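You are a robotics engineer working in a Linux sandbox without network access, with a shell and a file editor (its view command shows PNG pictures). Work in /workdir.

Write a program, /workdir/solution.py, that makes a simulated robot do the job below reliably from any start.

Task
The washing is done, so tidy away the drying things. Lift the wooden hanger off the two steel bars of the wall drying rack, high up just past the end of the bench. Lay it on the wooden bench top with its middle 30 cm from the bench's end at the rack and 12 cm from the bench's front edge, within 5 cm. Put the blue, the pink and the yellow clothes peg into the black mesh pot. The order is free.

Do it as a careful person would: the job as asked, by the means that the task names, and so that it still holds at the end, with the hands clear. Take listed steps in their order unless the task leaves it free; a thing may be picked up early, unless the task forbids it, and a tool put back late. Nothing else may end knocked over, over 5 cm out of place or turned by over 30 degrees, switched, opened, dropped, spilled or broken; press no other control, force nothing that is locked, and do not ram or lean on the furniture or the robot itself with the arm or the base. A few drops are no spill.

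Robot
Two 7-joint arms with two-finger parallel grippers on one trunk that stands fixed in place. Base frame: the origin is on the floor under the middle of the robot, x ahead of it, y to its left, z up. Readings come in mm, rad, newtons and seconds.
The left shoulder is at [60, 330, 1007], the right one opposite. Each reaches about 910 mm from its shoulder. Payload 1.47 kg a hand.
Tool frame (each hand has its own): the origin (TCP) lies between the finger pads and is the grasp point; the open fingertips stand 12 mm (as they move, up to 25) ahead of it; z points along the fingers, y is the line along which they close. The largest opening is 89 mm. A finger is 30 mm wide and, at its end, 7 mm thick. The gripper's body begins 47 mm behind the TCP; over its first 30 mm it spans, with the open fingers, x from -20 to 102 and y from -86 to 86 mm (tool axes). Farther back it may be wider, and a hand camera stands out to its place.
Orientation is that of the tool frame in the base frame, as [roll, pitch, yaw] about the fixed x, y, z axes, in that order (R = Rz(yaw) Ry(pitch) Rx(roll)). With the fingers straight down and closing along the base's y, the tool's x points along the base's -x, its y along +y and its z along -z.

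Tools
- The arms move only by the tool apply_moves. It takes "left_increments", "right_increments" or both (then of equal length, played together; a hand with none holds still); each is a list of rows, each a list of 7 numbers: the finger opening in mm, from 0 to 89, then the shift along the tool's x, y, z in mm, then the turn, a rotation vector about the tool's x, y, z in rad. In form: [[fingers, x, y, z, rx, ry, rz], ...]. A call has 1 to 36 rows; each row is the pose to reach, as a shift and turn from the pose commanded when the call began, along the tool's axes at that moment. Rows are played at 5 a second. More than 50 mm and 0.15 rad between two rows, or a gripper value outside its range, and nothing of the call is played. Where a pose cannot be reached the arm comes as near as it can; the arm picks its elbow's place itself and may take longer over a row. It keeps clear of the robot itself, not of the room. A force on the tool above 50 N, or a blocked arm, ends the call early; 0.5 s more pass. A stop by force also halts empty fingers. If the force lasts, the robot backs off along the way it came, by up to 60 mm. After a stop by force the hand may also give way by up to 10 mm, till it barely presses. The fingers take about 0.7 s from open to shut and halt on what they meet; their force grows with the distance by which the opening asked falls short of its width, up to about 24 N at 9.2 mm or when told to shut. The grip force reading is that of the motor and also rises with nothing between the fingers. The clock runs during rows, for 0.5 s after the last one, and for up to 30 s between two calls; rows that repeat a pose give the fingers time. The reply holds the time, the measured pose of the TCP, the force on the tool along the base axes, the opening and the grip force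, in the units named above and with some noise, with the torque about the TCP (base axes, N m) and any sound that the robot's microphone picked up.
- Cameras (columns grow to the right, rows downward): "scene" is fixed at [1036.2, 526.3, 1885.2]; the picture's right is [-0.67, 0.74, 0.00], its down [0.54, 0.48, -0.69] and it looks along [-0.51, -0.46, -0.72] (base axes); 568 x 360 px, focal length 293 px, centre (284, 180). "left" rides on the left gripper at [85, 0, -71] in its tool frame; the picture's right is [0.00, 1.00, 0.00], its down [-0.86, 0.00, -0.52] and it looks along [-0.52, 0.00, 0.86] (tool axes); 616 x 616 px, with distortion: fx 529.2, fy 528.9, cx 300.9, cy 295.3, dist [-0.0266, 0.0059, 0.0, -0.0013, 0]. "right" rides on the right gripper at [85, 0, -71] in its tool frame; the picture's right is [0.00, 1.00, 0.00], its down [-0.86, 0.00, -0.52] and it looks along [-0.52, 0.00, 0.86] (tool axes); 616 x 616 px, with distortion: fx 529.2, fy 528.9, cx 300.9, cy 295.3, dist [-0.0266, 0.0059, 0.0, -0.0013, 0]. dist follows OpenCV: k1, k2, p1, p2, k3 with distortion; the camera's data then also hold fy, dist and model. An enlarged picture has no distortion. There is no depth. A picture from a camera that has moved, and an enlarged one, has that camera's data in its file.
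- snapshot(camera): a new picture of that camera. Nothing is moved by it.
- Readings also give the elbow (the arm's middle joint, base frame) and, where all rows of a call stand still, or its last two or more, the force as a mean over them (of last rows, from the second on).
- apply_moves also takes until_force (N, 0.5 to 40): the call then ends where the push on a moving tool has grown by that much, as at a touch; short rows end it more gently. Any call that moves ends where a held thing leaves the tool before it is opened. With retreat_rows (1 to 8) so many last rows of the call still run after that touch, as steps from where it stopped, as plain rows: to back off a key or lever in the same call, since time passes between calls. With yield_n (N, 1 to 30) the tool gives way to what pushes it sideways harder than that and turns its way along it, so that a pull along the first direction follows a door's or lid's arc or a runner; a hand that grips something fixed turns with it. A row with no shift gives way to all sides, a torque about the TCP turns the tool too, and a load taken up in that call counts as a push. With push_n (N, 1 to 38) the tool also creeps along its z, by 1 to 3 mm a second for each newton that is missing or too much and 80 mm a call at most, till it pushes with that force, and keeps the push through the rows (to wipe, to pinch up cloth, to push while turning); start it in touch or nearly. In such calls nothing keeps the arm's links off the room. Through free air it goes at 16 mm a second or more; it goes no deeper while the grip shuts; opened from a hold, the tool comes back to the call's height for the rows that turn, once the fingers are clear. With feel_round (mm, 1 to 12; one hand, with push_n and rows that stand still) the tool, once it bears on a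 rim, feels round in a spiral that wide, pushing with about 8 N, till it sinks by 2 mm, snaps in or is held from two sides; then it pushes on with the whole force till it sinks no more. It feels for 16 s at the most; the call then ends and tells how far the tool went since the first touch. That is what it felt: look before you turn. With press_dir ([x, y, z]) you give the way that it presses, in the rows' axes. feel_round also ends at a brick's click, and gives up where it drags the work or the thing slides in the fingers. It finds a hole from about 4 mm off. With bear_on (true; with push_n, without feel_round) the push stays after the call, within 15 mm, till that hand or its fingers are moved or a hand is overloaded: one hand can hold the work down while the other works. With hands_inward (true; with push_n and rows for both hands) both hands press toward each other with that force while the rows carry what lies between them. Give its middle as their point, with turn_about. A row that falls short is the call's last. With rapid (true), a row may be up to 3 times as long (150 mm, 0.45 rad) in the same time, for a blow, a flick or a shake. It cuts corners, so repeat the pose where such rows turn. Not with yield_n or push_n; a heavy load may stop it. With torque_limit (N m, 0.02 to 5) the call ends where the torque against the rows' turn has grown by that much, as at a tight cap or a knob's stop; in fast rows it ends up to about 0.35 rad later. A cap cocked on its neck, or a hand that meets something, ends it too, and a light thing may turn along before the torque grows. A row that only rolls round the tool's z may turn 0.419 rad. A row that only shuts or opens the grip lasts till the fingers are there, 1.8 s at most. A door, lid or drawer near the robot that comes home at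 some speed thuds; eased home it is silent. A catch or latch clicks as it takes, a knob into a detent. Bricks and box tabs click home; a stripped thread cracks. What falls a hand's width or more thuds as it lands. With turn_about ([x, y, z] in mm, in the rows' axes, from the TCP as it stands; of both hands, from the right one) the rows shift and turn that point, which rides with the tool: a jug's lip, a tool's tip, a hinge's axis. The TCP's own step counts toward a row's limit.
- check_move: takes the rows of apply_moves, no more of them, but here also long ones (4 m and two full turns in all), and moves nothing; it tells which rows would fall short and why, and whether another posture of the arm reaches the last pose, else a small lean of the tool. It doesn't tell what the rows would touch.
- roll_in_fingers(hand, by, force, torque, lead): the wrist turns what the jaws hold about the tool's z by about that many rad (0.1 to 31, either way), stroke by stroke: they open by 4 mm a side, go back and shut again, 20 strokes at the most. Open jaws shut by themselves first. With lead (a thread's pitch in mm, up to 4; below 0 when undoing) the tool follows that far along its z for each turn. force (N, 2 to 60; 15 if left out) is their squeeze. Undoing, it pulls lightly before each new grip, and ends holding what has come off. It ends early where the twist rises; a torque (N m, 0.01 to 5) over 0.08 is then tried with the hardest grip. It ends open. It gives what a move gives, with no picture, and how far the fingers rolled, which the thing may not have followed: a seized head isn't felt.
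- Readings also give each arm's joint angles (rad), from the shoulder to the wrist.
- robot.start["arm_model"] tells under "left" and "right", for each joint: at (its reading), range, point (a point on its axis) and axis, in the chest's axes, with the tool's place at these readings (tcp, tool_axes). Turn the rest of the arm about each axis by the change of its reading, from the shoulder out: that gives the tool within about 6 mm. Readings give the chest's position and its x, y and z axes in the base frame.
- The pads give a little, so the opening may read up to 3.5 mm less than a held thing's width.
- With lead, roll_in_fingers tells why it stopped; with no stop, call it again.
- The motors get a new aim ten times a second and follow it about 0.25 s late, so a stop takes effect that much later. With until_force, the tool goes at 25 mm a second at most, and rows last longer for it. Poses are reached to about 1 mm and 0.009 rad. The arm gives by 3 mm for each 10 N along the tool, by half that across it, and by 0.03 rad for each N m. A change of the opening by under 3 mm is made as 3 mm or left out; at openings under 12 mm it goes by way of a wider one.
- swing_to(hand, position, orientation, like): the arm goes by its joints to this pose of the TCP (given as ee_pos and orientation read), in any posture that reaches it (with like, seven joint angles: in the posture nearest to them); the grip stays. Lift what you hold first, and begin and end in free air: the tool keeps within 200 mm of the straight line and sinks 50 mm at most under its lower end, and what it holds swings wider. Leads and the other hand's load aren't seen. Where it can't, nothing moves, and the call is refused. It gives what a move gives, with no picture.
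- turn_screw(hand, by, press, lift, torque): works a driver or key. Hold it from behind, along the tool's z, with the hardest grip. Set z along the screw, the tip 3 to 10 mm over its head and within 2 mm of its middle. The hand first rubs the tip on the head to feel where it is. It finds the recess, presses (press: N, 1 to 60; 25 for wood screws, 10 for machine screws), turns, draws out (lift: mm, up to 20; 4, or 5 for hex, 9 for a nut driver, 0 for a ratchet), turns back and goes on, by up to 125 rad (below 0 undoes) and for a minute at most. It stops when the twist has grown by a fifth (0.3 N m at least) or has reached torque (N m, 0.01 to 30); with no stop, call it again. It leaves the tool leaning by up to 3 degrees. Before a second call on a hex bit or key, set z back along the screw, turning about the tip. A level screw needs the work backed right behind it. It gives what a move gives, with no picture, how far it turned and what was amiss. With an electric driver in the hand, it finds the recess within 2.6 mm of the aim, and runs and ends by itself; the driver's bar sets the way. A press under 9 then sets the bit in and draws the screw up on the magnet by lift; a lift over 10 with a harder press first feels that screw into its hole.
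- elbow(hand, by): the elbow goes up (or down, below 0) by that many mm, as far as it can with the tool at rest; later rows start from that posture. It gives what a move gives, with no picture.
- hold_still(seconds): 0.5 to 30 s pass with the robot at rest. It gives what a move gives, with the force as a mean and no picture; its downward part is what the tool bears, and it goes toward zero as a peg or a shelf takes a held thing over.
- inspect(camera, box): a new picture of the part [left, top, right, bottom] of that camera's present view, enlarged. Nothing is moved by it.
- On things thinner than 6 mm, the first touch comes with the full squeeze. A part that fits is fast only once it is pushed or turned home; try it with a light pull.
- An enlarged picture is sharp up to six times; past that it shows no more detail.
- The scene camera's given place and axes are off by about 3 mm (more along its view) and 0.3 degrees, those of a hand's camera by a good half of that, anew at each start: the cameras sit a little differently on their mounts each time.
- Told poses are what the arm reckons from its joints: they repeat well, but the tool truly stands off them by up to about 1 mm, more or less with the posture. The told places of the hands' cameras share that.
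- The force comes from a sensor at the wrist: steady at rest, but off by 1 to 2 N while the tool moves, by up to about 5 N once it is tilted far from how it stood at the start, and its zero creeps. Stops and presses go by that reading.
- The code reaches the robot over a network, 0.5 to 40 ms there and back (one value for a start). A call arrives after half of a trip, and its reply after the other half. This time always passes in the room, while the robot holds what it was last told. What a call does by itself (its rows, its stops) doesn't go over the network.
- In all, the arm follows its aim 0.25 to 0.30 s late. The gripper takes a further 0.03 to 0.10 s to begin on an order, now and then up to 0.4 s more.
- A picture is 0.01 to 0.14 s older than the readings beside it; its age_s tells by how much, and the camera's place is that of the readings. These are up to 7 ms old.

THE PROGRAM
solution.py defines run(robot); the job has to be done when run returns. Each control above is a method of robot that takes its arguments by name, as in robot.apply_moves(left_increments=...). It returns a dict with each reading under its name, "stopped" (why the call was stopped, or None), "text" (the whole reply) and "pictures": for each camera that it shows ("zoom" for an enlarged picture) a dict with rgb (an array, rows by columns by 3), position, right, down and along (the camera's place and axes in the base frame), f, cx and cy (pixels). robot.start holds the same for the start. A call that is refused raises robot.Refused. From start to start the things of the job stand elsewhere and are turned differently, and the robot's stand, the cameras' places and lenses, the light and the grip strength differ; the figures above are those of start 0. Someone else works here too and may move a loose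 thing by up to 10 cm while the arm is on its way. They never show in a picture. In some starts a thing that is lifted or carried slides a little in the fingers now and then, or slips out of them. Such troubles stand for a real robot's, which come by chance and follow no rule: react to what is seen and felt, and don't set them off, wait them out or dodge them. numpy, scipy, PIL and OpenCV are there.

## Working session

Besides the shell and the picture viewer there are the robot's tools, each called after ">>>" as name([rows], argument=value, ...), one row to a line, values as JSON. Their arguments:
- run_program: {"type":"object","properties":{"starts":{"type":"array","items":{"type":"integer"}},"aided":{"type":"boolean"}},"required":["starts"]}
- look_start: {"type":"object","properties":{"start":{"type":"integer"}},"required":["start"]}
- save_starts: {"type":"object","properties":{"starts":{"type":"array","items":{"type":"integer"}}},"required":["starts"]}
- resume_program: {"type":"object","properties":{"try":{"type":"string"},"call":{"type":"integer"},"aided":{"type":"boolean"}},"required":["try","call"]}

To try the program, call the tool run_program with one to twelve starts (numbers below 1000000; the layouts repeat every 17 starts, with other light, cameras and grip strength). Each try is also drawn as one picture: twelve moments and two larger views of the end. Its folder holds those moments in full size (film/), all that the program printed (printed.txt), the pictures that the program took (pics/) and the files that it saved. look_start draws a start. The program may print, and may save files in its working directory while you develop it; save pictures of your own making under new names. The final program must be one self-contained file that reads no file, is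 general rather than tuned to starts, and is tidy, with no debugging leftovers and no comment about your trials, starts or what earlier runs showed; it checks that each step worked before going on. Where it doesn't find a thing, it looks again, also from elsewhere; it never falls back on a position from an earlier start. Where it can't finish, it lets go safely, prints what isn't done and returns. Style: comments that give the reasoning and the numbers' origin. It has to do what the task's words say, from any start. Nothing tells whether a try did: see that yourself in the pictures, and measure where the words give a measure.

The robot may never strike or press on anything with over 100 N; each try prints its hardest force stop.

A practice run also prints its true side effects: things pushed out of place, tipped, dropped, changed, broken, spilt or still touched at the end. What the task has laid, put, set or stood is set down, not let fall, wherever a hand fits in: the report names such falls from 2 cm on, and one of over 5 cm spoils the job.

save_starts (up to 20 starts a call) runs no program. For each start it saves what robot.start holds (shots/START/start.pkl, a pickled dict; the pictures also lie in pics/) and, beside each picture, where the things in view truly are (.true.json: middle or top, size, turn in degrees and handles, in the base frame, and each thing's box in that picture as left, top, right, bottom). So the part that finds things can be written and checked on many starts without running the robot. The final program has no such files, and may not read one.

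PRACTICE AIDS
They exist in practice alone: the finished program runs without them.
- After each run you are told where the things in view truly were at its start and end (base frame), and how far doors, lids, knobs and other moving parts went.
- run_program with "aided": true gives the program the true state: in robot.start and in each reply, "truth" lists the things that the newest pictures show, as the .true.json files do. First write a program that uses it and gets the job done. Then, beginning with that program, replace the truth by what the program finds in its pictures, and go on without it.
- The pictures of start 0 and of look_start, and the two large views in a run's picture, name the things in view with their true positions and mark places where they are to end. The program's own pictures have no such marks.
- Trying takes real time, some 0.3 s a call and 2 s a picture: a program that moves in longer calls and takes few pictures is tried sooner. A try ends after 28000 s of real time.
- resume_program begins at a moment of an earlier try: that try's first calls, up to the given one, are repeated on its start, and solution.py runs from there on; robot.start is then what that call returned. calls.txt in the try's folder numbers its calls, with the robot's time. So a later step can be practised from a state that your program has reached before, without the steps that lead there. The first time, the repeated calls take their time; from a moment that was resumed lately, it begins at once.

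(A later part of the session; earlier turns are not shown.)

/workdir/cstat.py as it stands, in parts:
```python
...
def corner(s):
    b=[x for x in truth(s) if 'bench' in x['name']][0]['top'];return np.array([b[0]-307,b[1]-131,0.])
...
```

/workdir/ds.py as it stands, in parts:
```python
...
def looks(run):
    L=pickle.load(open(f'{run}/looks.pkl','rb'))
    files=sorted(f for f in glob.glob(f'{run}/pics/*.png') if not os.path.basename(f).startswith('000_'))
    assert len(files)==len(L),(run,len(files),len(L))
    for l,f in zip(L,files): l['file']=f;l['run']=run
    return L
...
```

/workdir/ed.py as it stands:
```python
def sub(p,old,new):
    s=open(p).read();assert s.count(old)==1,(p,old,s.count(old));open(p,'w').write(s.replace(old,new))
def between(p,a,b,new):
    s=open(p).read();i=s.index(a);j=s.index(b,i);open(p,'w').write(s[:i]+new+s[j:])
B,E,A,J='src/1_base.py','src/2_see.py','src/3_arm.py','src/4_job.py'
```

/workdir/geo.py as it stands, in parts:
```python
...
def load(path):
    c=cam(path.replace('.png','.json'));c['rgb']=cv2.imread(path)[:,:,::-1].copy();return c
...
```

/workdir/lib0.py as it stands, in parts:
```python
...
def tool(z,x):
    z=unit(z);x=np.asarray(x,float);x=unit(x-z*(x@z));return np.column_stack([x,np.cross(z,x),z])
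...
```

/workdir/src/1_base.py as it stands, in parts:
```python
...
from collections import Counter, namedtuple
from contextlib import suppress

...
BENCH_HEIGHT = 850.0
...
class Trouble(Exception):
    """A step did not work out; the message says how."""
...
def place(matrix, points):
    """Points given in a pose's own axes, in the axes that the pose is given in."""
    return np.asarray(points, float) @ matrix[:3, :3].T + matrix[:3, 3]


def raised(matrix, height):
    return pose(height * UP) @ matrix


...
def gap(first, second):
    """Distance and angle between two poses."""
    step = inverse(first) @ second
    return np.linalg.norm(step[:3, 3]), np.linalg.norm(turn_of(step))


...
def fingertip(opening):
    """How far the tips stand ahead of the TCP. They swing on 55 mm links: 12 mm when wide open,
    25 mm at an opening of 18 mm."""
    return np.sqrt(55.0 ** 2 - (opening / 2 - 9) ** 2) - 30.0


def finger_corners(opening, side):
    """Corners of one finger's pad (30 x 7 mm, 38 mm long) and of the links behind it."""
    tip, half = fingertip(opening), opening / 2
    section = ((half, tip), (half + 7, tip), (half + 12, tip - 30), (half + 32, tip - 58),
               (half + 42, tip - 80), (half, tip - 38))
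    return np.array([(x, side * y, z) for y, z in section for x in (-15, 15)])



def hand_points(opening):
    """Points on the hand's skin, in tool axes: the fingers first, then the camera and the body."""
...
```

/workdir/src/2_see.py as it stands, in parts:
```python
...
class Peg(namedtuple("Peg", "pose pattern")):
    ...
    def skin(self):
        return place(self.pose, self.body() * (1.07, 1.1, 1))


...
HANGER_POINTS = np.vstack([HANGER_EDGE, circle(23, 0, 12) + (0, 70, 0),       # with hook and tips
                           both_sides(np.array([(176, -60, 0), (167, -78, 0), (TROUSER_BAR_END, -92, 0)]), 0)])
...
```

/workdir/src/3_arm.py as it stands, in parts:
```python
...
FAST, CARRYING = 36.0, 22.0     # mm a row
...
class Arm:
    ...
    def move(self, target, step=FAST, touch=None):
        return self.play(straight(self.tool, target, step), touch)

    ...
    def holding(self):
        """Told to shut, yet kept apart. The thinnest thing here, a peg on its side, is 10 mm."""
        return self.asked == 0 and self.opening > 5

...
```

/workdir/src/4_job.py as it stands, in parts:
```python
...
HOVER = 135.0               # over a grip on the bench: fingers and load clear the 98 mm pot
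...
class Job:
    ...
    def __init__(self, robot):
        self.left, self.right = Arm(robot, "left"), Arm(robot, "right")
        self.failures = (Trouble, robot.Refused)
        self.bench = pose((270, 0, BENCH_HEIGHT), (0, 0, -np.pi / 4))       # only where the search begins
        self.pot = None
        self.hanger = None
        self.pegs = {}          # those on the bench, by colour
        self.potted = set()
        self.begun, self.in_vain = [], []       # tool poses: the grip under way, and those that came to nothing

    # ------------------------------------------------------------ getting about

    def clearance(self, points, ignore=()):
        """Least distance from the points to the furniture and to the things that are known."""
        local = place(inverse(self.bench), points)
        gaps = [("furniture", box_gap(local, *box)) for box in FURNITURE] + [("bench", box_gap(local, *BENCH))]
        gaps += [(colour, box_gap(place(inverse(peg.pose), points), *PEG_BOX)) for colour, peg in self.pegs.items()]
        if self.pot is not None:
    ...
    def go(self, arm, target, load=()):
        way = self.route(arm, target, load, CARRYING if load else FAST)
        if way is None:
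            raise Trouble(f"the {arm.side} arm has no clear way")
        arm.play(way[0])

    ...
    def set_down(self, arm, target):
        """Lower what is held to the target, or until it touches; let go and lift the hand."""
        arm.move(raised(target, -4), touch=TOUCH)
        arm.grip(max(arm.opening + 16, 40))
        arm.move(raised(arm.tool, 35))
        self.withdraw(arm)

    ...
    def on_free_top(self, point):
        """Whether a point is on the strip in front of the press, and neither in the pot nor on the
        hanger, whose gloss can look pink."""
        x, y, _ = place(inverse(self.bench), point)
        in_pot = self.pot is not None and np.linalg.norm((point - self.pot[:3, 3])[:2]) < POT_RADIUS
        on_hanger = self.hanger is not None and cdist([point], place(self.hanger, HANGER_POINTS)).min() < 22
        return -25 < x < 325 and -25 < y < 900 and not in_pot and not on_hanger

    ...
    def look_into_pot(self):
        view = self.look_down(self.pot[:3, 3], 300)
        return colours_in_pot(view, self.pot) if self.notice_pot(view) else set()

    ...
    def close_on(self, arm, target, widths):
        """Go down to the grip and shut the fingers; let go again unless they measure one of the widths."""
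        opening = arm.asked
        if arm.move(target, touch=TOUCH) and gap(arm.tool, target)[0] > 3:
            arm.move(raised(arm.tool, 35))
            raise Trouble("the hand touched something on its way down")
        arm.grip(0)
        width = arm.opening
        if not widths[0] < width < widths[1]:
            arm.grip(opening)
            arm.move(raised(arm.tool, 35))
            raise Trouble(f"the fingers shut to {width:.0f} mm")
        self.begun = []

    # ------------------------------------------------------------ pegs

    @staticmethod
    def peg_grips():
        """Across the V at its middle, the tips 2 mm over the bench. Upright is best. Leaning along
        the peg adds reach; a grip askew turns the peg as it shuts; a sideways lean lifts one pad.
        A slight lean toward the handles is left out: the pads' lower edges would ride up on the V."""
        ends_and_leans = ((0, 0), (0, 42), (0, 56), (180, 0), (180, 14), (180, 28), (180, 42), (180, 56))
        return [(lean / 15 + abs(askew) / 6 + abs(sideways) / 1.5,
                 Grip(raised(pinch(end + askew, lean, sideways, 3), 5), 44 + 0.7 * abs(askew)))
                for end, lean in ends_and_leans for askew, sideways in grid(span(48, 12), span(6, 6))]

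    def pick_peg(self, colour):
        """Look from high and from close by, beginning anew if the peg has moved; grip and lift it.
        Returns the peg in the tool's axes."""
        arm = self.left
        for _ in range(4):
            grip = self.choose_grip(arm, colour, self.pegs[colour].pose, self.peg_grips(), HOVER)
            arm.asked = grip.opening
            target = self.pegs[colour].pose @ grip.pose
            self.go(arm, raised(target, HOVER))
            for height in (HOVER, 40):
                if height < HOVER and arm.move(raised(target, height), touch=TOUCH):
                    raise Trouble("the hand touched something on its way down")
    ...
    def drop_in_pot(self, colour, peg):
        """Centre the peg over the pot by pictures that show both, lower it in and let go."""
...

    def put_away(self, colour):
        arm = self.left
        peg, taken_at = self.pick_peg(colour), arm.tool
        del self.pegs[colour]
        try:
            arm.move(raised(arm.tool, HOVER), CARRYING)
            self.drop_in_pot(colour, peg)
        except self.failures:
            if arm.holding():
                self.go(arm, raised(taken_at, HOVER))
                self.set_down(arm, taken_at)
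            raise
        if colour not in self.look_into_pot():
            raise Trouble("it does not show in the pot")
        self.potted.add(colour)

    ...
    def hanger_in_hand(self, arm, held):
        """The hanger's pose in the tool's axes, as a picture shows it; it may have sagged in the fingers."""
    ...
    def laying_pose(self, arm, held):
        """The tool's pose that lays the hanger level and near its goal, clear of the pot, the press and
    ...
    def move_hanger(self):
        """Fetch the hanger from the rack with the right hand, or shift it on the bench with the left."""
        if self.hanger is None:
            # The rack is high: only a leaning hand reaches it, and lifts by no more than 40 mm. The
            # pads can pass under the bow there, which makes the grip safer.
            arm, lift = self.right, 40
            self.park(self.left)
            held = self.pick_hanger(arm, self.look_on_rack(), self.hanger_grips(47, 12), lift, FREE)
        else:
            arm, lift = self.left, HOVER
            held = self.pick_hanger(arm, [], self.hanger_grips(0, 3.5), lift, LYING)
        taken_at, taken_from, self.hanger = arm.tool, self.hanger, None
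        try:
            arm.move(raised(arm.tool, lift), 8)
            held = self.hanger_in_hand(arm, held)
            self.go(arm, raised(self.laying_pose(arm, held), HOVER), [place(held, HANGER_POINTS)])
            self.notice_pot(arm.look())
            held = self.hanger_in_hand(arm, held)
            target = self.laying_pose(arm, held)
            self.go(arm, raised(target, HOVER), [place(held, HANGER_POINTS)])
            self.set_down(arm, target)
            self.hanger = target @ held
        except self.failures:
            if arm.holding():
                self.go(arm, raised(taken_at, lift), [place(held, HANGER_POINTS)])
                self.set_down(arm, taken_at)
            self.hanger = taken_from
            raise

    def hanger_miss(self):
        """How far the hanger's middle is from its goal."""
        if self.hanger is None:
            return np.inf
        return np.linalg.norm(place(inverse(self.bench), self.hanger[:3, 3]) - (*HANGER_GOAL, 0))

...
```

```bash
cd /workdir && ls runs | tail -12 && wc -l solution.py && grep -c "" runs/012_start42/log.txt && cat runs/012_start42/printed.txt && grep -v "^      \[" runs/012_start42/log.txt | cut -c1-230 | sed -n 1,200p | grep -v find_pot | grep -v find_peg
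```

```text
011_start24
011_start25
011_start26
011_start27
011_start5
012_start28
012_start29
012_start30
012_start31
012_start32
012_start33
012_start42
1238 solution.py
180
Done: the pegs are in the pot, and the hanger lies 6 mm from its goal.
   bench_corner (0.58, [275.7  -4.2 850. ] rot[  0.   0. -45.])  (0.4s)
   bench_corner (0.55, [274.2  -2.8 850. ] rot[  0.    0.  -45.2])  (0.1s)
>> survey
>> put_away blue
   choose_grip blue ([ 0. -0. 27.] rot[180.   0. 180.], 44.00)  (0.5s)
>> drop_in_pot blue
   peg_in_hand blue Peg [-2.5  0.  27.4] rot[179.9   0.  180. ] flat   TRUE clothes peg [767.0, 257.0, 1032.0] yaw174.0 tilt20 err[ 1.2  0.1 -5.9] (0.0s)
   peg_in_hand blue Peg [-2.5  0.  27.4] rot[179.9   0.  180. ] flat   TRUE clothes peg [788.0, 256.0, 989.0] yaw174.0 tilt20 err[ 1.  -0.4 -5.2] (0.0s)
   colours_in_pot {'blue'}  (0.0s)
>> put_away pink
   choose_grip pink ([ 0.  0. 27.] rot[180.   0.   0.], 44.00)  (0.4s)
>> drop_in_pot pink
   peg_in_hand pink Peg [-0.1  0.  26.7] rot[180.    0.3   0. ] flat   TRUE clothes peg [767.0, 256.0, 1033.0] yaw-5.0 tilt20 err[ 5.3 -1.  -4.1] (0.0s)
   peg_in_hand pink Peg [-0.1 -0.  26.7] rot[180.    0.3   0. ] flat   TRUE clothes peg [784.0, 255.0, 987.0] yaw-6.0 tilt20 err[ 4.4 -0.6 -4.2] (0.0s)
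   colours_in_pot {'pink', 'blue'}  (0.0s)
>> put_away yellow
   choose_grip yellow ([ 0.  0. 27.] rot[180.   0.   0.], 44.00)  (0.4s)
>> drop_in_pot yellow
   peg_in_hand yellow Peg [-0.2  0.  26.8] rot[179.8  -0.2  -0. ] flat   TRUE clothes peg [767.0, 256.0, 1033.0] yaw-6.0 tilt20 err[ 2.9 -0.3 -4.4] (0.0s)
   peg_in_hand yellow Peg [-0.2  0.  26.8] rot[179.8  -0.2  -0. ] flat   TRUE clothes peg [787.0, 257.0, 988.0] yaw-6.0 tilt20 err[ 2.5 -1.  -4.9] (0.0s)
   colours_in_pot {'pink', 'blue', 'yellow'}  (0.0s)
>> move_hanger
   fit_hanger (1.00, [ 397.1 -347.8 1442.3] rot[-11.    0.8 -45. ])   TRUE wooden hanger [397.0, -345.0, 1444.0] yaw-45.0 tilt10 err[ 0.1 -2.8 -1.7] (0.0s)
   find_hanger (1.00, [ 397.1 -347.8 1442.3] rot[-11.    0.8 -45. ])   TRUE wooden hanger [397.0, -345.0, 1444.0] yaw-45.0 tilt10 err[ 0.1 -2.8 -1.7] (0.2s)
   choose_grip hanger ([-73.5 -19.4  14.8] rot[180. -54.  27.], 54)  (0.2s)
   fit_hanger (1.00, [ 396.3 -347.7 1443.4] rot[ -9.4   0.8 -44.8])   TRUE wooden hanger [397.0, -345.0, 1444.0] yaw-45.0 tilt10 err[-0.7 -2.7 -0.6] (0.0s)
   find_hanger (1.00, [ 396.3 -347.7 1443.4] rot[ -9.4   0.8 -44.8])   TRUE wooden hanger [397.0, -345.0, 1444.0] yaw-45.0 tilt10 err[-0.7 -2.7 -0.6] (0.1s)
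   fit_hanger (1.00, [ 396.5 -347.6 1442.9] rot[ -9.9   0.4 -44.9])   TRUE wooden hanger [397.0, -345.0, 1444.0] yaw-45.0 tilt10 err[-0.5 -2.6 -1.1] (0.0s)
   fit_hanger (1.00, [ 396.5 -348.8 1482.6] rot[-10.4   0.4 -45. ])   TRUE wooden hanger [396.0, -346.0, 1483.0] yaw-45.0 tilt9 err[ 0.5 -2.8 -0.4] (0.0s)
   hanger_in_hand [32.5 17.  69.2] rot[147.6 -46.   40.7]   TRUE wooden hanger [396.0, -346.0, 1483.0] yaw-45.0 tilt9 err[ 0.5 -2.8 -0.4] (0.0s)
   laying_pose [532.2  57.1 875.4] rot[-179.1  -54.    71. ]  (0.6s)
   fit_hanger (0.85, [571.6 121.6 995.3] rot[-0.1 -0.7 44.4])   TRUE wooden hanger [569.0, 122.0, 996.0] yaw45.0 tilt1 err[ 2.6 -0.4 -0.7] (0.0s)
   hanger_in_hand [32.3 16.8 69.1] rot[147.9 -45.2  40.5]   TRUE wooden hanger [569.0, 122.0, 996.0] yaw45.0 tilt1 err[ 2.6 -0.4 -0.7] (0.0s)
   laying_pose [532.9  57.3 875.6] rot[-178.7  -53.4   70.9]  (0.5s)
>> set_down
>> survey
   fit_hanger (0.97, [570.5 120.9 855.5] rot[ 0.   0.  45.2])   TRUE wooden hanger [571.0, 123.0, 856.0] yaw45.0 tilt0 err[-0.5 -2.1 -0.5] (0.0s)
   find_hanger (0.97, [570.5 120.9 855.5] rot[ 0.   0.  45.2])   TRUE wooden hanger [571.0, 123.0, 856.0] yaw45.0 tilt0 err[-0.5 -2.1 -0.5] (0.3s)
   fit_hanger (0.88, [570.2 120.9 855.5] rot[ 0.1 -0.  45.3])   TRUE wooden hanger [571.0, 123.0, 856.0] yaw45.0 tilt0 err[-0.8 -2.1 -0.5] (0.0s)
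   find_hanger (0.88, [570.2 120.9 855.5] rot[ 0.1 -0.  45.3])   TRUE wooden hanger [571.0, 123.0, 856.0] yaw45.0 tilt0 err[-0.8 -2.1 -0.5] (0.3s)
   fit_hanger (0.74, [570.4 121.8 855.5] rot[ 0.  -0.  45.2])   TRUE wooden hanger [571.0, 123.0, 856.0] yaw45.0 tilt0 err[-0.6 -1.2 -0.5] (0.0s)
   find_hanger (0.74, [570.4 121.8 855.5] rot[ 0.  -0.  45.2])   TRUE wooden hanger [571.0, 123.0, 856.0] yaw45.0 tilt0 err[-0.6 -1.2 -0.5] (0.3s)
   fit_hanger (0.48, [570.7 123.8 855.5] rot[-0.  -0.1 45.1])   TRUE wooden hanger [571.0, 123.0, 856.0] yaw45.0 tilt0 err[-0.3  0.8 -0.5] (0.0s)
   find_hanger (0.48, [570.7 123.8 855.5] rot[-0.  -0.1 45.1])   TRUE wooden hanger [571.0, 123.0, 856.0] yaw45.0 tilt0 err[-0.3  0.8 -0.5] (0.3s)
   fit_hanger (0.75, [570.6 121.8 855.4] rot[-0.1  1.  45.1])   TRUE wooden hanger [571.0, 123.0, 856.0] yaw45.0 tilt0 err[-0.4 -1.2 -0.6] (0.0s)
Done: the pegs are in the pot, and the hanger lies 6 mm from its goal.
```

View /workdir/runs/012_start42/film.png

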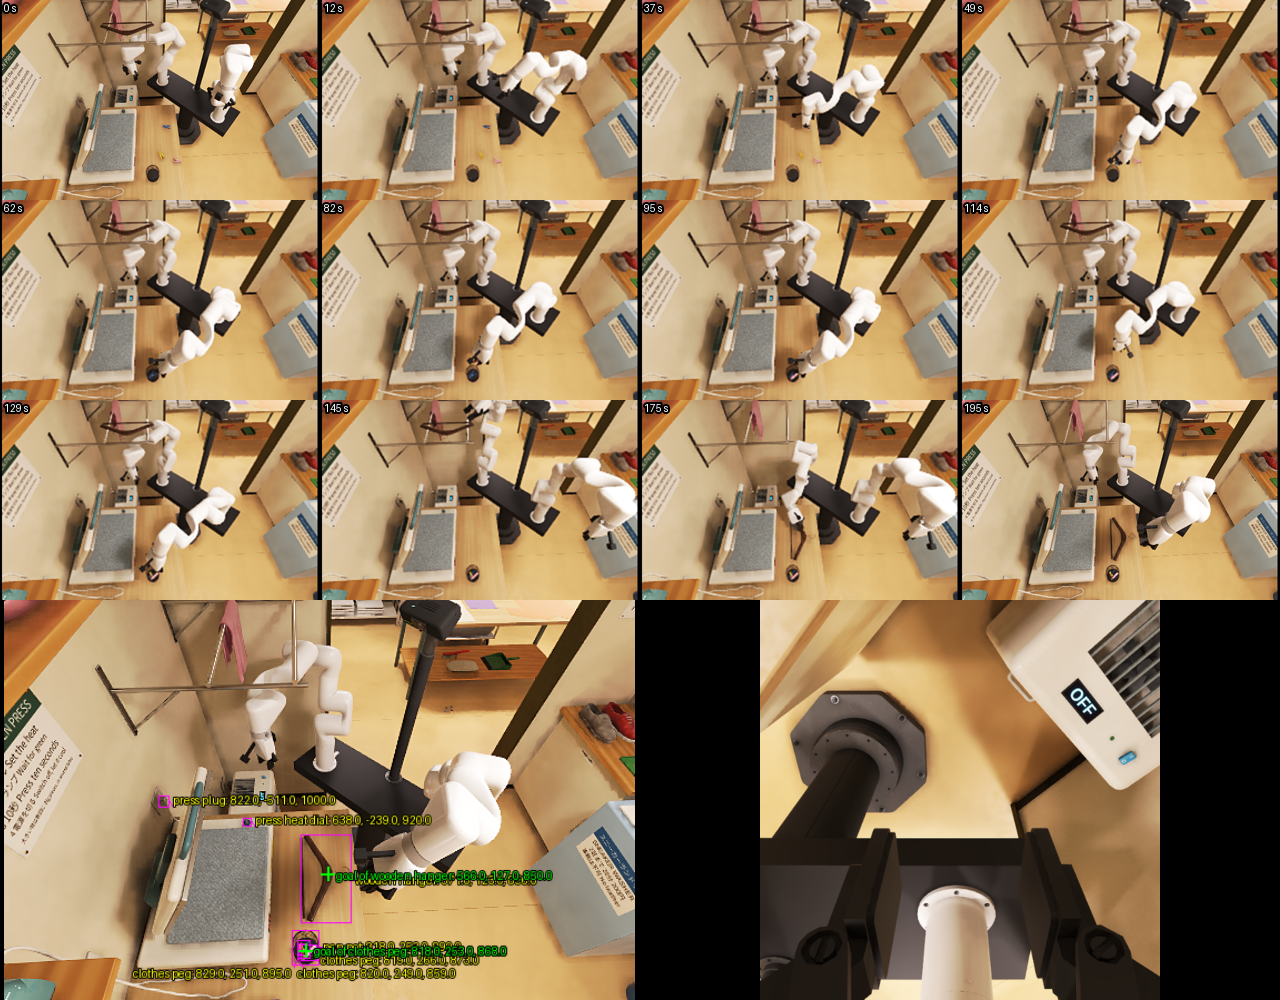

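```bash
cd /workdir; grep -l "left the tool" runs/*/log.txt runs/*/printed.txt runs/*/calls.txt 2>/dev/null; for r in runs/01[0-2]_*; do echo $r $(grep -c "" $r/calls.txt) $(cat $r/printed.txt | cut -c1-100 | sort | uniq -c | head -4 | tr '\n' '|'); done; ls runs/012_start42; head -5 runs/012_start42/calls.txt | cut -c1-200
```

```text
runs/010_start3/log.txt
runs/005_start0/printed.txt
runs/006_start0/printed.txt
runs/010_start1 96 1 Done: the pegs are in the pot, and the hanger lies 7 mm from its goal.|
runs/010_start16 138 1 Not done: the blue peg is not in the pot.| 6 The blue peg: it is no longer where it was seen.|
runs/010_start2 95 1 Done: the pegs are in the pot, and the hanger lies 4 mm from its goal.|
runs/010_start3 137 1 Done: the pegs are in the pot, and the hanger lies 8 mm from its goal.| 2 The yellow peg: it slipped out of the fingers.| 1 The yellow peg: the fingers shut to 0 mm.|
runs/010_start4 107 1 Done: the pegs are in the pot, and the hanger lies 7 mm from its goal.| 1 The hanger: it found no way there; nothing moved.|
runs/010_start5 211 1 Not done: the blue peg is not in the pot; the pink peg is not in the pot; the yellow peg is not in t| 7 One picture fewer: a viewpoint is out of reach.| 1 The blue peg: the pot was not found.| 1 The hanger: it found no way there; nothing moved.|
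runs/011_start23 112 1 Done: the pegs are in the pot, and the hanger lies 6 mm from its goal.| 1 The pink peg: it is no longer where it was seen.|
runs/011_start24 108 1 Done: the pegs are in the pot, and the hanger lies 8 mm from its goal.| 1 The yellow peg: it is no longer where it was seen.|
runs/011_start25 388 1 Not done: the yellow peg is not in the pot.| 2 The pink peg: the pot keeps changing its place.| 6 The yellow peg: the pot keeps changing its place.|
runs/011_start26 96 1 Done: the pegs are in the pot, and the hanger lies 6 mm from its goal.|
runs/011_start27 95 1 Done: the pegs are in the pot, and the hanger lies 9 mm from its goal.|
runs/011_start5 97 1 Done: the pegs are in the pot, and the hanger lies 7 mm from its goal.|
runs/012_start28 96 1 Done: the pegs are in the pot, and the hanger lies 9 mm from its goal.|
runs/012_start29 100 1 Done: the pegs are in the pot, and the hanger lies 5 mm from its goal.|
runs/012_start30 96 1 Done: the pegs are in the pot, and the hanger lies 6 mm from its goal.|
runs/012_start31 95 1 Done: the pegs are in the pot, and the hanger lies 5 mm from its goal.|
runs/012_start32 96 1 Done: the pegs are in the pot, and the hanger lies 6 mm from its goal.|
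runs/012_start33 98 1 Done: the pegs are in the pot, and the hanger lies 11 mm from its goal.|
runs/012_start42 97 1 Done: the pegs are in the pot, and the hanger lies 6 mm from its goal.|
calls.txt
film
film.png
log.txt
looks.pkl
pics
printed.txt
solution.py
1 5.5 s apply_moves
2 9.7 s apply_moves
3 9.8 s snapshot
4 11.8 s apply_moves
5 11.9 s snapshot
```

```bash
cd /workdir && cat > moved.py <<'EOF'
"""did anything move by itself? prints the distinct places of pot / hanger on rack / pegs on the bench"""
import pickle,glob,sys,numpy as np
for run in sorted(sum([glob.glob(f'runs/{a}_*') for a in sys.argv[1:]],[])):
    try: L=pickle.load(open(run+'/looks.pkl','rb'))
    except Exception: continue
    seen={'pen pot':[],'clothes peg':[],'wooden hanger':[]}
    for l in L:
        for t in l['truth'] or []:
            if t['name'] in seen:
                c=np.array(t['centre'])
                if t['name']=='clothes peg' and (c[2]>866 or any(np.linalg.norm(c[:2]-p[1][:2])<40 for p in seen['pen pot'])): continue
                if t['name']=='wooden hanger' and not(c[2]<870 or 1430<c[2]<1460): continue
                if all(np.linalg.norm(c-p[1])>4 for p in seen[t['name']]): seen[t['name']].append((l['n'],c))
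    odd={k:[(n,c.astype(int).tolist()) for n,c in v] for k,v in seen.items() if len(v)>{'pen pot':1,'clothes peg':3,'wooden hanger':2}[k]}
    print(run,odd)
EOF
python3 moved.py 009 010 011 012
```

```text
runs/010_start1 {}
runs/010_start16 {}
runs/010_start2 {}
runs/010_start3 {'clothes peg': [(3, [613, 29, 855]), (3, [556, 200, 855]), (3, [511, -56, 855]), (58, [522, -49, 855]), (76, [519, -67, 855])]}
runs/010_start4 {}
runs/010_start5 {}
runs/011_start23 {}
runs/011_start24 {}
runs/011_start25 {'clothes peg': [(3, [487, 87, 855]), (3, [641, 313, 855]), (3, [684, 206, 855]), (173, [688, 205, 855]), (314, [692, 202, 855])]}
runs/011_start26 {}
runs/011_start27 {}
runs/011_start5 {}
runs/012_start28 {}
runs/012_start29 {}
runs/012_start30 {}
runs/012_start31 {}
runs/012_start32 {}
runs/012_start33 {}
runs/012_start42 {}
```

```bash
cd /workdir && ls runs | head -30 | tr '\n' ' '; echo; cat runs/009_start0/printed.txt | cut -c1-200 | tail -5; grep -n -B6 -A3 "left the tool" runs/010_start3/log.txt | cut -c1-260; grep -n -B3 "left the tool" runs/005_start0/printed.txt runs/006_start0/printed.txt | cut -c1-330; cat reach.py | head -60
```

```text
002_start0 002_start8 003_start0 004_start0 005_start0 006_start0 007_start1 007_start10 007_start12 007_start16 007_start2 007_start3 007_start4 007_start5 007_start6 007_start7 007_start8 007_start9 008_start0 008_start16 009_start0 009_start16 010_start1 010_start16 010_start2 010_start3 010_start4 010_start5 011_start23 011_start24 
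Done: the pegs are in the pot, and the hanger lies 7 mm from its goal.
95-      [50] t100.7 l n5 [509.1 -53.6 919.6] op44.5 F[0.2, 0.4, 0.6] q[0.63, 0.278, 0.096, 1.913, -0.115, 0.698, 0.257] 
96-      [51] snap left
97-   find_peg yellow Peg [511.3 -55.  850. ] rot[  0.   0. -31.] flat   TRUE clothes peg [511.0, -56.0, 855.0] yaw-31.0 tilt0 err[ 0.3  1.  -5. ] (0.1s)
98-      [52] t102.9 l n3 [508.5 -52.7 895.3] op44.5 F[0.5, 0.2, 0.7] q[0.63, 0.309, 0.093, 1.944, -0.126, 0.637, 0.267] 
99-      [53] t104.4 l n3 [509.7 -53.5 879.9] op44.5 F[0.2, 0.7, 1.0] q[0.682, 0.335, 0.037, 1.953, -0.103, 0.599, 0.253] 
100-      [54] t106.4 l n5 [509.7 -53.7 880.7] op23.1 F[0.8, 0.3, 2.1] q[0.682, 0.333, 0.037, 1.953, -0.105, 0.599, 0.253] 
101:      [55] t107.4 l n9 [508.6 -52.3 924.6] op0.0 F[1.0, 0.2, 0.5] q[0.677, 0.267, 0.045, 1.911, -0.091, 0.71, 0.239] stopped in row 3 (left hand): the held thing left the tool; the commanded pose is now the 
102-The yellow peg: it slipped out of the fingers.
103->> survey
104-      [56] t108.9 l n5 [ 508.1  -52.6 1010.2] op0.0 F[0.6, 0.3, 0.6] q[0.668, 0.188, 0.058, 1.763, -0.073, 0.934, 0.22] 
--
171-   find_pot (0.67, [784.2 206.8 850. ] rot[  0.   0. -45.])   TRUE clothes peg [785.0, 203.0, 859.0] yaw174.0 tilt0 err[-0.8  3.8 -9. ] (0.3s)
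172-      [93] t174.8 l n5 [780.1 207.  999.8] op24.1 F[0.4, 0.4, 0.8] q[2.81, -0.86, -2.203, 1.075, -0.766, 1.154, 0.318] 
173-      [94] snap left
174-   peg_in_hand yellow Peg [-4.2 -0.6 29.6] rot[-180.   -14.7    0.2] flat   TRUE clothes peg [786.0, 206.0, 976.0] yaw-11.0 tilt5 err[ 0.2  0.5 -5.5] (0.0s)
175-   find_pot (0.60, [783.  207.1 850. ] rot[  0.   0. -45.])   TRUE clothes peg [785.0, 203.0, 859.0] yaw174.0 tilt0 err[-2.   4.1 -9. ] (0.3s)
176-      [95] t176.3 l n3 [778.8 208.  988. ] op24.1 F[0.7, 0.5, 0.7] q[2.794, -0.86, -2.204, 1.117, -0.777, 1.122, 0.339] 
177:      [96] t177.7 l n4 [779.8 208.3 962.8] op0.0 F[0.8, 0.8, 0.7] q[2.777, -0.878, -2.21, 1.169, -0.799, 1.068, 0.361] stopped in row 2 (left hand): the held thing left the tool; the commanded pose is now the 
178-The yellow peg: it slipped out of the fingers.
179->> survey
180-      [97] t179.1 l n4 [ 779.6  208.  1009.7] op0.0 F[0.6, 0.4, 0.5] q[2.813, -0.86, -2.183, 1.049, -0.778, 1.183, 0.323] 
runs/005_start0/printed.txt-81-move right t 80.1 [ 357.8 -312.  1463.9] q [-0.45 -0.44  0.42  1.1  -0.17  1.8   0.19] el [-5.0, -275.0, 1292.0] F [0.9, -0.4, 2.8] op 30.7 23.6 None
runs/005_start0/printed.txt-82-     minnorm [-0.45 -0.44  0.42  1.1  -0.17  1.8   0.19]
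runs/005_start0/printed.txt-83-[-0.11, 0.04, 0.0]
runs/005_start0/printed.txt:84:move right t 81.6 [ 358.5 -310.7 1500.4] q [-0.63 -0.12  0.95  0.55 -0.51  2.09  0.24] el [81.0, -291.9, 1302.0] F [0.3, 0.2, -0.1] op 0.0 18.3 stopped in row 5 (right hand): the held thing left the tool; the commanded pose is now the measured one
--
runs/006_start0/printed.txt-3-move right t 79.1 [ 355.7 -312.8 1452.8] F [0.0, 0.3, 0.2] op 50.2 0.1 None
runs/006_start0/printed.txt-4-move right t 81.0 [ 355.  -312.5 1454.1] F [-0.9, -0.8, 2.7] op 34.0 23.9 None
runs/006_start0/printed.txt-5-   M [-0.12, -0.02, -0.07]
runs/006_start0/printed.txt:6:move right t 83.0 [ 355.1 -313.  1478.4] F [-0.5, 0.3, 0.0] op 0.0 10.7 stopped in row 8 (right hand): the held thing left the tool; the commanded pose is now the measured one
from dry import *
Arm.look=lambda s:None
j=mk(0);j.sweep(SURVEY[:3]);j.bench=pose((269,0,850),(0,0,-np.pi/4));j.park(j.right);L=j.left
G=j.peg_grips();P=[(e,l,a,s) for e,l in ((0, 0), (0, 42), (0, 56), (180, 0), (180, 14), (180, 28), (180, 42), (180, 56)) for a,s in grid(span(48, 12), span(6, 6))]
for r in map(int,sys.argv[1:]):
    o=f'r{r}'
    for yaw in range(0,181,30):
        j.pegs={'blue':Peg(pose((60+r,330,850),(0,0,np.radians(yaw))),PEG_FLAT)};t=time.time()
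        try:
            g=j.choose_grip(L,'blue',j.pegs['blue'].pose,G,HOVER);k=[i for i,x in enumerate(G) if x[1] is g][0];o+=' | e%d l%d a%d s%d'%P[k]
        except Trouble: o+=' | ---'
        o+=f' {time.time()-t:.0f}s'
    print(o,flush=True)
```

```bash
cd /workdir && cat dry.py; sed -n 1,20p cstat.py; grep -h "pen pot" -r shots/*/pics/000_scene.true.json >/dev/null; python3 - <<'EOF'
import json,glob,numpy as np
from cstat import corner
for s in range(17):
    T=json.load(open(f'shots/{s}/pics/000_scene.true.json'))
    T=T if isinstance(T,list) else T.get('things',T)
    c=np.array(corner(s))[:2]
    def b(p): 
        q=np.array(p[:2])-c; return (int(.7071*(q[0]-q[1])),int(.7071*(q[0]+q[1])))
    print(s,[ (t['name'][:3],b(t['centre'])) for t in T if t['name'] in('pen pot','clothes peg')])
EOF
```

```text
import sys,pickle,time,glob
exec(''.join(open(f).read() for f in sorted(glob.glob('src/*.py'))))
from cstat import truth,corner
np.set_printoptions(precision=2,suppress=True,linewidth=200)
class R:
    class Refused(Exception): pass
def play(self,path,touch=None):
    q=self.follow(path,self.joints)
    if q is None: raise Trouble('short')
    qs=np.array([self.joints]+q);self.jump=max(getattr(self,'jump',0),np.abs(np.diff(qs,axis=0)).max())
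    self.joints=q[-1];self.tool=path[-1];self.opening=self.asked if self.asked else 24;return False
Arm.play=play
def mk(s):
    r=R();r.start=pickle.load(open(f'shots/{s}/start.pkl','rb'));return Job(r)
def reach(a): p=a.chain(a.joints)[1];return round(np.linalg.norm(p[4]-p[1]))
if __name__=='__main__':
 Arm.look=lambda s:None
 for s in map(int,sys.argv[1:]):
  j=mk(s);T=truth(s);t0=time.time();L,Rt=j.left,j.right;o=f'{s:2d}'
  try:
    o+=f' views{len(j.sweep(SURVEY))}';j.bench=pose(corner(s)+850*UP,(0,0,-np.pi/4));j.park(Rt)
    j.pot=pose([t for t in T if t['name']=='pen pot'][0]['centre'][:2]+[850])
    j.pegs={c:Peg(pose(t['centre'][:2]+[850],(0,0,np.radians(t['yaw']))),PEG_FLAT) for c,t in zip(COLOURS,[t for t in T if t['name']=='clothes peg'])}
    for c in COLOURS:
        G=j.peg_grips();g=j.choose_grip(L,c,j.pegs[c].pose,G,HOVER);cost=[k for k,x in G if x is g][0];p=j.pegs.pop(c);t=p.pose@g.pose
        j.go(L,raised(t,HOVER));L.move(t);L.opening=24;L.asked=0;L.move(raised(t,HOVER))
        ol=PEG_FLAT.points[:PEG_FLAT.count]*(1.07,1.1,1);load=place(inverse(g.pose),np.vstack([ol,ol*(1,1,0)]))
        for lean in (0,10,20,30,40):
            tg,d=j.in_pot(load,lean)
            if j.reaches(L,raised(tg,d+70),tg,load=[load]):break
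        else: o+=' POTFAIL'
        j.go(L,raised(tg,d+70),[load]);j.look_down(j.pot[:3,3],300);o+=f' [c{cost:.0f} l{lean} d{d}]'
    j.park(L);v=j.bench@pose(RACK_MIDDLE+(-150,-15,95))@pointing(13,60);j.go(Rt,j.in_lane(Rt.tool));Rt.tool=j.in_lane(v);Rt.joints=Rt.follow([Rt.tool]*3,np.array(ELBOW_BACK))[-1];j.go(Rt,v);o+=f' look r{reach(Rt)} {Rt.joints}'
    H=j.hanger=j.bench@pose((334.5,-153,594),(np.radians(-9.7),0,0));G=j.hanger_grips(47,12);g=j.choose_grip(Rt,'hanger',H,G,40);cost=[k for k,x in G if x is g][0]
    t=H@g.pose;Rt.asked=54;j.go(Rt,raised(t,40));o+=f' grip c{cost:.1f} r{reach(Rt)}';Rt.move(t);o+=f' room{j.clearance(Rt.links(Rt.joints))-55:.0f}';Rt.move(raised(t,40));j.hanger=None;held=inverse(g.pose)
    o+=f' load{j.room(Rt,Rt.tool,Rt.joints,[place(held,HANGER_POINTS)]):.0f}'
    lp=j.laying_pose(Rt,held);e=inverse(j.bench)@lp@held;o+=f' lay {e[:3,3].round()} {np.degrees(heading(e)):.0f}'
    j.go(Rt,raised(lp,HOVER),[place(held,HANGER_POINTS)]);Rt.move(lp);o+=f' q6 {Rt.joints[5]:.2f}';j.hanger=lp@held;Rt.asked=54;j.withdraw(Rt);j.park(Rt);o+=f' views{len(j.sweep(SURVEY+WIDER_SURVEY))}'
  except Trouble as e: o+=f' TROUBLE {e}'
  print(o,f'jump {L.jump:.2f} {getattr(Rt,"jump",0):.2f} t{time.time()-t0:.0f}')
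from geo import *
import glob
Z=np.array([0,0,1.])
def truth(s): return json.load(open(f'shots/{s%17}/pics/000_scene.true.json'))['things']
def corner(s):
    b=[x for x in truth(s) if 'bench' in x['name']][0]['top'];return np.array([b[0]-307,b[1]-131,0.])
if __name__=='__main__':
  S=np.full((900,900,3),255,np.uint8)
  def plot(uv,col):
    for u,v in uv:
        x,y=int(450+u*450),int(550-v*250)
        if 0<=x<900 and 0<=y<900:S[y,x]=col
  rng=np.random.default_rng(0)
  for f in sorted(glob.glob('runs/007_*/pics/*left.png')):
    s=int(f.split('start')[1].split('/')[0]);c=load(f);T=truth(s);C=corner(s)
    im=np.log(cv2.GaussianBlur(c['rgb'].astype('f4'),(0,0),.8)+8);uv=np.dstack([im[...,0]-im[...,1],im[...,2]-im[...,1]])
    P=C+np.c_[rng.uniform(10,650,3000)]*A+np.c_[rng.uniform(10,290,3000)]*D+850*Z
    for t in T:
        if t['name'] in('clothes peg','pen pot'): P=P[np.linalg.norm(P[:,:2]-t['centre'][:2],axis=1)>(45 if 'peg' in t['name'] else 110)]
    def samp(P):
0 [('clo', (94, 321)), ('pen', (43, 513)), ('clo', (64, 393)), ('clo', (145, 237))]
1 [('clo', (66, 322)), ('pen', (94, 504)), ('clo', (111, 242)), ('clo', (181, 178))]
2 [('clo', (77, 184)), ('pen', (101, 512)), ('clo', (194, 164)), ('clo', (221, 434))]
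3 [('clo', (222, 263)), ('pen', (215, 508)), ('clo', (61, 344)), ('clo', (210, 131))]
4 [('clo', (53, 503)), ('pen', (174, 484)), ('clo', (72, 311)), ('clo', (131, 330))]
5 [('clo', (171, 226)), ('pen', (57, 562)), ('clo', (205, 481)), ('clo', (31, 108))]
6 [('clo', (183, 439)), ('pen', (159, 555)), ('clo', (78, 388)), ('clo', (107, 159))]
7 [('clo', (195, 280)), ('pen', (202, 532)), ('clo', (53, 471)), ('clo', (71, 173))]
8 [('clo', (92, 215)), ('pen', (208, 566)), ('clo', (41, 484)), ('clo', (147, 439))]
9 [('clo', (58, 596)), ('pen', (181, 533)), ('clo', (152, 372)), ('clo', (28, 492))]
10 [('clo', (33, 560)), ('pen', (154, 478)), ('clo', (53, 158)), ('clo', (92, 391))]
11 [('clo', (132, 312)), ('pen', (154, 500)), ('clo', (55, 428)), ('clo', (167, 167))]
12 [('clo', (16, 234)), ('pen', (111, 489)), ('clo', (134, 190)), ('clo', (221, 253))]
13 [('clo', (89, 209)), ('pen', (54, 581)), ('clo', (167, 267)), ('clo', (140, 458))]
14 [('clo', (76, 241)), ('pen', (84, 569)), ('clo', (28, 318)), ('clo', (209, 451))]
15 [('clo', (135, 191)), ('pen', (103, 511)), ('clo', (217, 367)), ('clo', (27, 88))]
16 [('clo', (40, 361)), ('pen', (51, 596)), ('clo', (224, 210)), ('clo', (141, 171))]
```

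```bash
cd /workdir && python3 - <<'EOF'
from ed import *
sub(B,"from contextlib import suppress","from contextlib import contextmanager, suppress")
sub(B,"""for x in (-15, 15)])



def hand_points""","""for x in (-15, 15)])


def hand_points""")
sub(J,'''        self.begun = []

    # ------------------------------------------------------------ pegs
''','''        self.begun = []

    @contextmanager
    def carrying(self, arm, load, lift, step):
        """Lift what was just gripped. If a step then fails, it is set back where it was taken from."""
        taken_at = arm.tool
        try:
            arm.move(raised(taken_at, lift), step)
            yield
        except self.failures:
            if arm.holding():
                self.go(arm, raised(taken_at, lift), [load])
                self.set_down(arm, taken_at)
            elif gap(arm.tool, taken_at)[0] < lift:     # lost while lifting: get clear of it
                arm.move(raised(taken_at, lift))
            raise

    def let_go(self, arm):
        """The last resort for a thing that could not be set back is the bench top beneath the hand."""
        if not self.on_free_top(arm.tool[:3, 3]):
            raise Trouble(f"the {arm.side} hand keeps its load, as there is nothing beneath to set it on")
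        self.set_down(arm, raised(arm.tool, BENCH_HEIGHT + fingertip(arm.opening) - arm.tool[2, 3]))

    # ------------------------------------------------------------ pegs
''')
between(J,"        peg, taken_at = self.pick_peg(colour), arm.tool","        if colour not in self.look_into_pot():",'''        peg = self.pick_peg(colour)
        del self.pegs[colour]
        with self.carrying(self.left, peg.skin(), HOVER, CARRYING):
            self.drop_in_pot(colour, peg)
''')
sub(J,'''    def put_away(self, colour):
        arm = self.left
''','''    def put_away(self, colour):
''')
between(J,"        taken_at, taken_from, self.hanger = arm.tool, self.hanger, None","    def hanger_miss",'''        self.hanger = None
        try:
            with self.carrying(arm, place(held, HANGER_POINTS), lift, 8):
                for _ in range(2):          # once there, the hanger and the pot are looked at again
                    held = self.hanger_in_hand(arm, held)
                    target = self.laying_pose(arm, held)
                    self.go(arm, raised(target, HOVER), [place(held, HANGER_POINTS)])
                self.set_down(arm, target)
        finally:
            self.hanger = arm.tool @ held

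''') if False else None
EOF
grep -n "def move_hanger" -A32 src/4_job.py
```

```text
478:    def move_hanger(self):
479-        """Fetch the hanger from the rack with the right hand, or shift it on the bench with the left."""
480-        if self.hanger is None:
481-            # The rack is high: only a leaning hand reaches it, and lifts by no more than 40 mm. The
482-            # pads can pass under the bow there, which makes the grip safer.
483-            arm, lift = self.right, 40
484-            self.park(self.left)
485-            held = self.pick_hanger(arm, self.look_on_rack(), self.hanger_grips(47, 12), lift, FREE)
486-        else:
487-            arm, lift = self.left, HOVER
488-            held = self.pick_hanger(arm, [], self.hanger_grips(0, 3.5), lift, LYING)
489-        taken_at, taken_from, self.hanger = arm.tool, self.hanger, None
490-        try:
491-            arm.move(raised(arm.tool, lift), 8)
492-            held = self.hanger_in_hand(arm, held)
493-            self.go(arm, raised(self.laying_pose(arm, held), HOVER), [place(held, HANGER_POINTS)])
494-            self.notice_pot(arm.look())
495-            held = self.hanger_in_hand(arm, held)
496-            target = self.laying_pose(arm, held)
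497-            self.go(arm, raised(target, HOVER), [place(held, HANGER_POINTS)])
498-            self.set_down(arm, target)
499-            self.hanger = target @ held
500-        except self.failures:
501-            if arm.holding():
502-                self.go(arm, raised(taken_at, lift), [place(held, HANGER_POINTS)])
503-                self.set_down(arm, taken_at)
504-            self.hanger = taken_from
505-            raise
506-
507-    def hanger_miss(self):
508-        """How far the hanger's middle is from its goal."""
509-        if self.hanger is None:
510-            return np.inf
```

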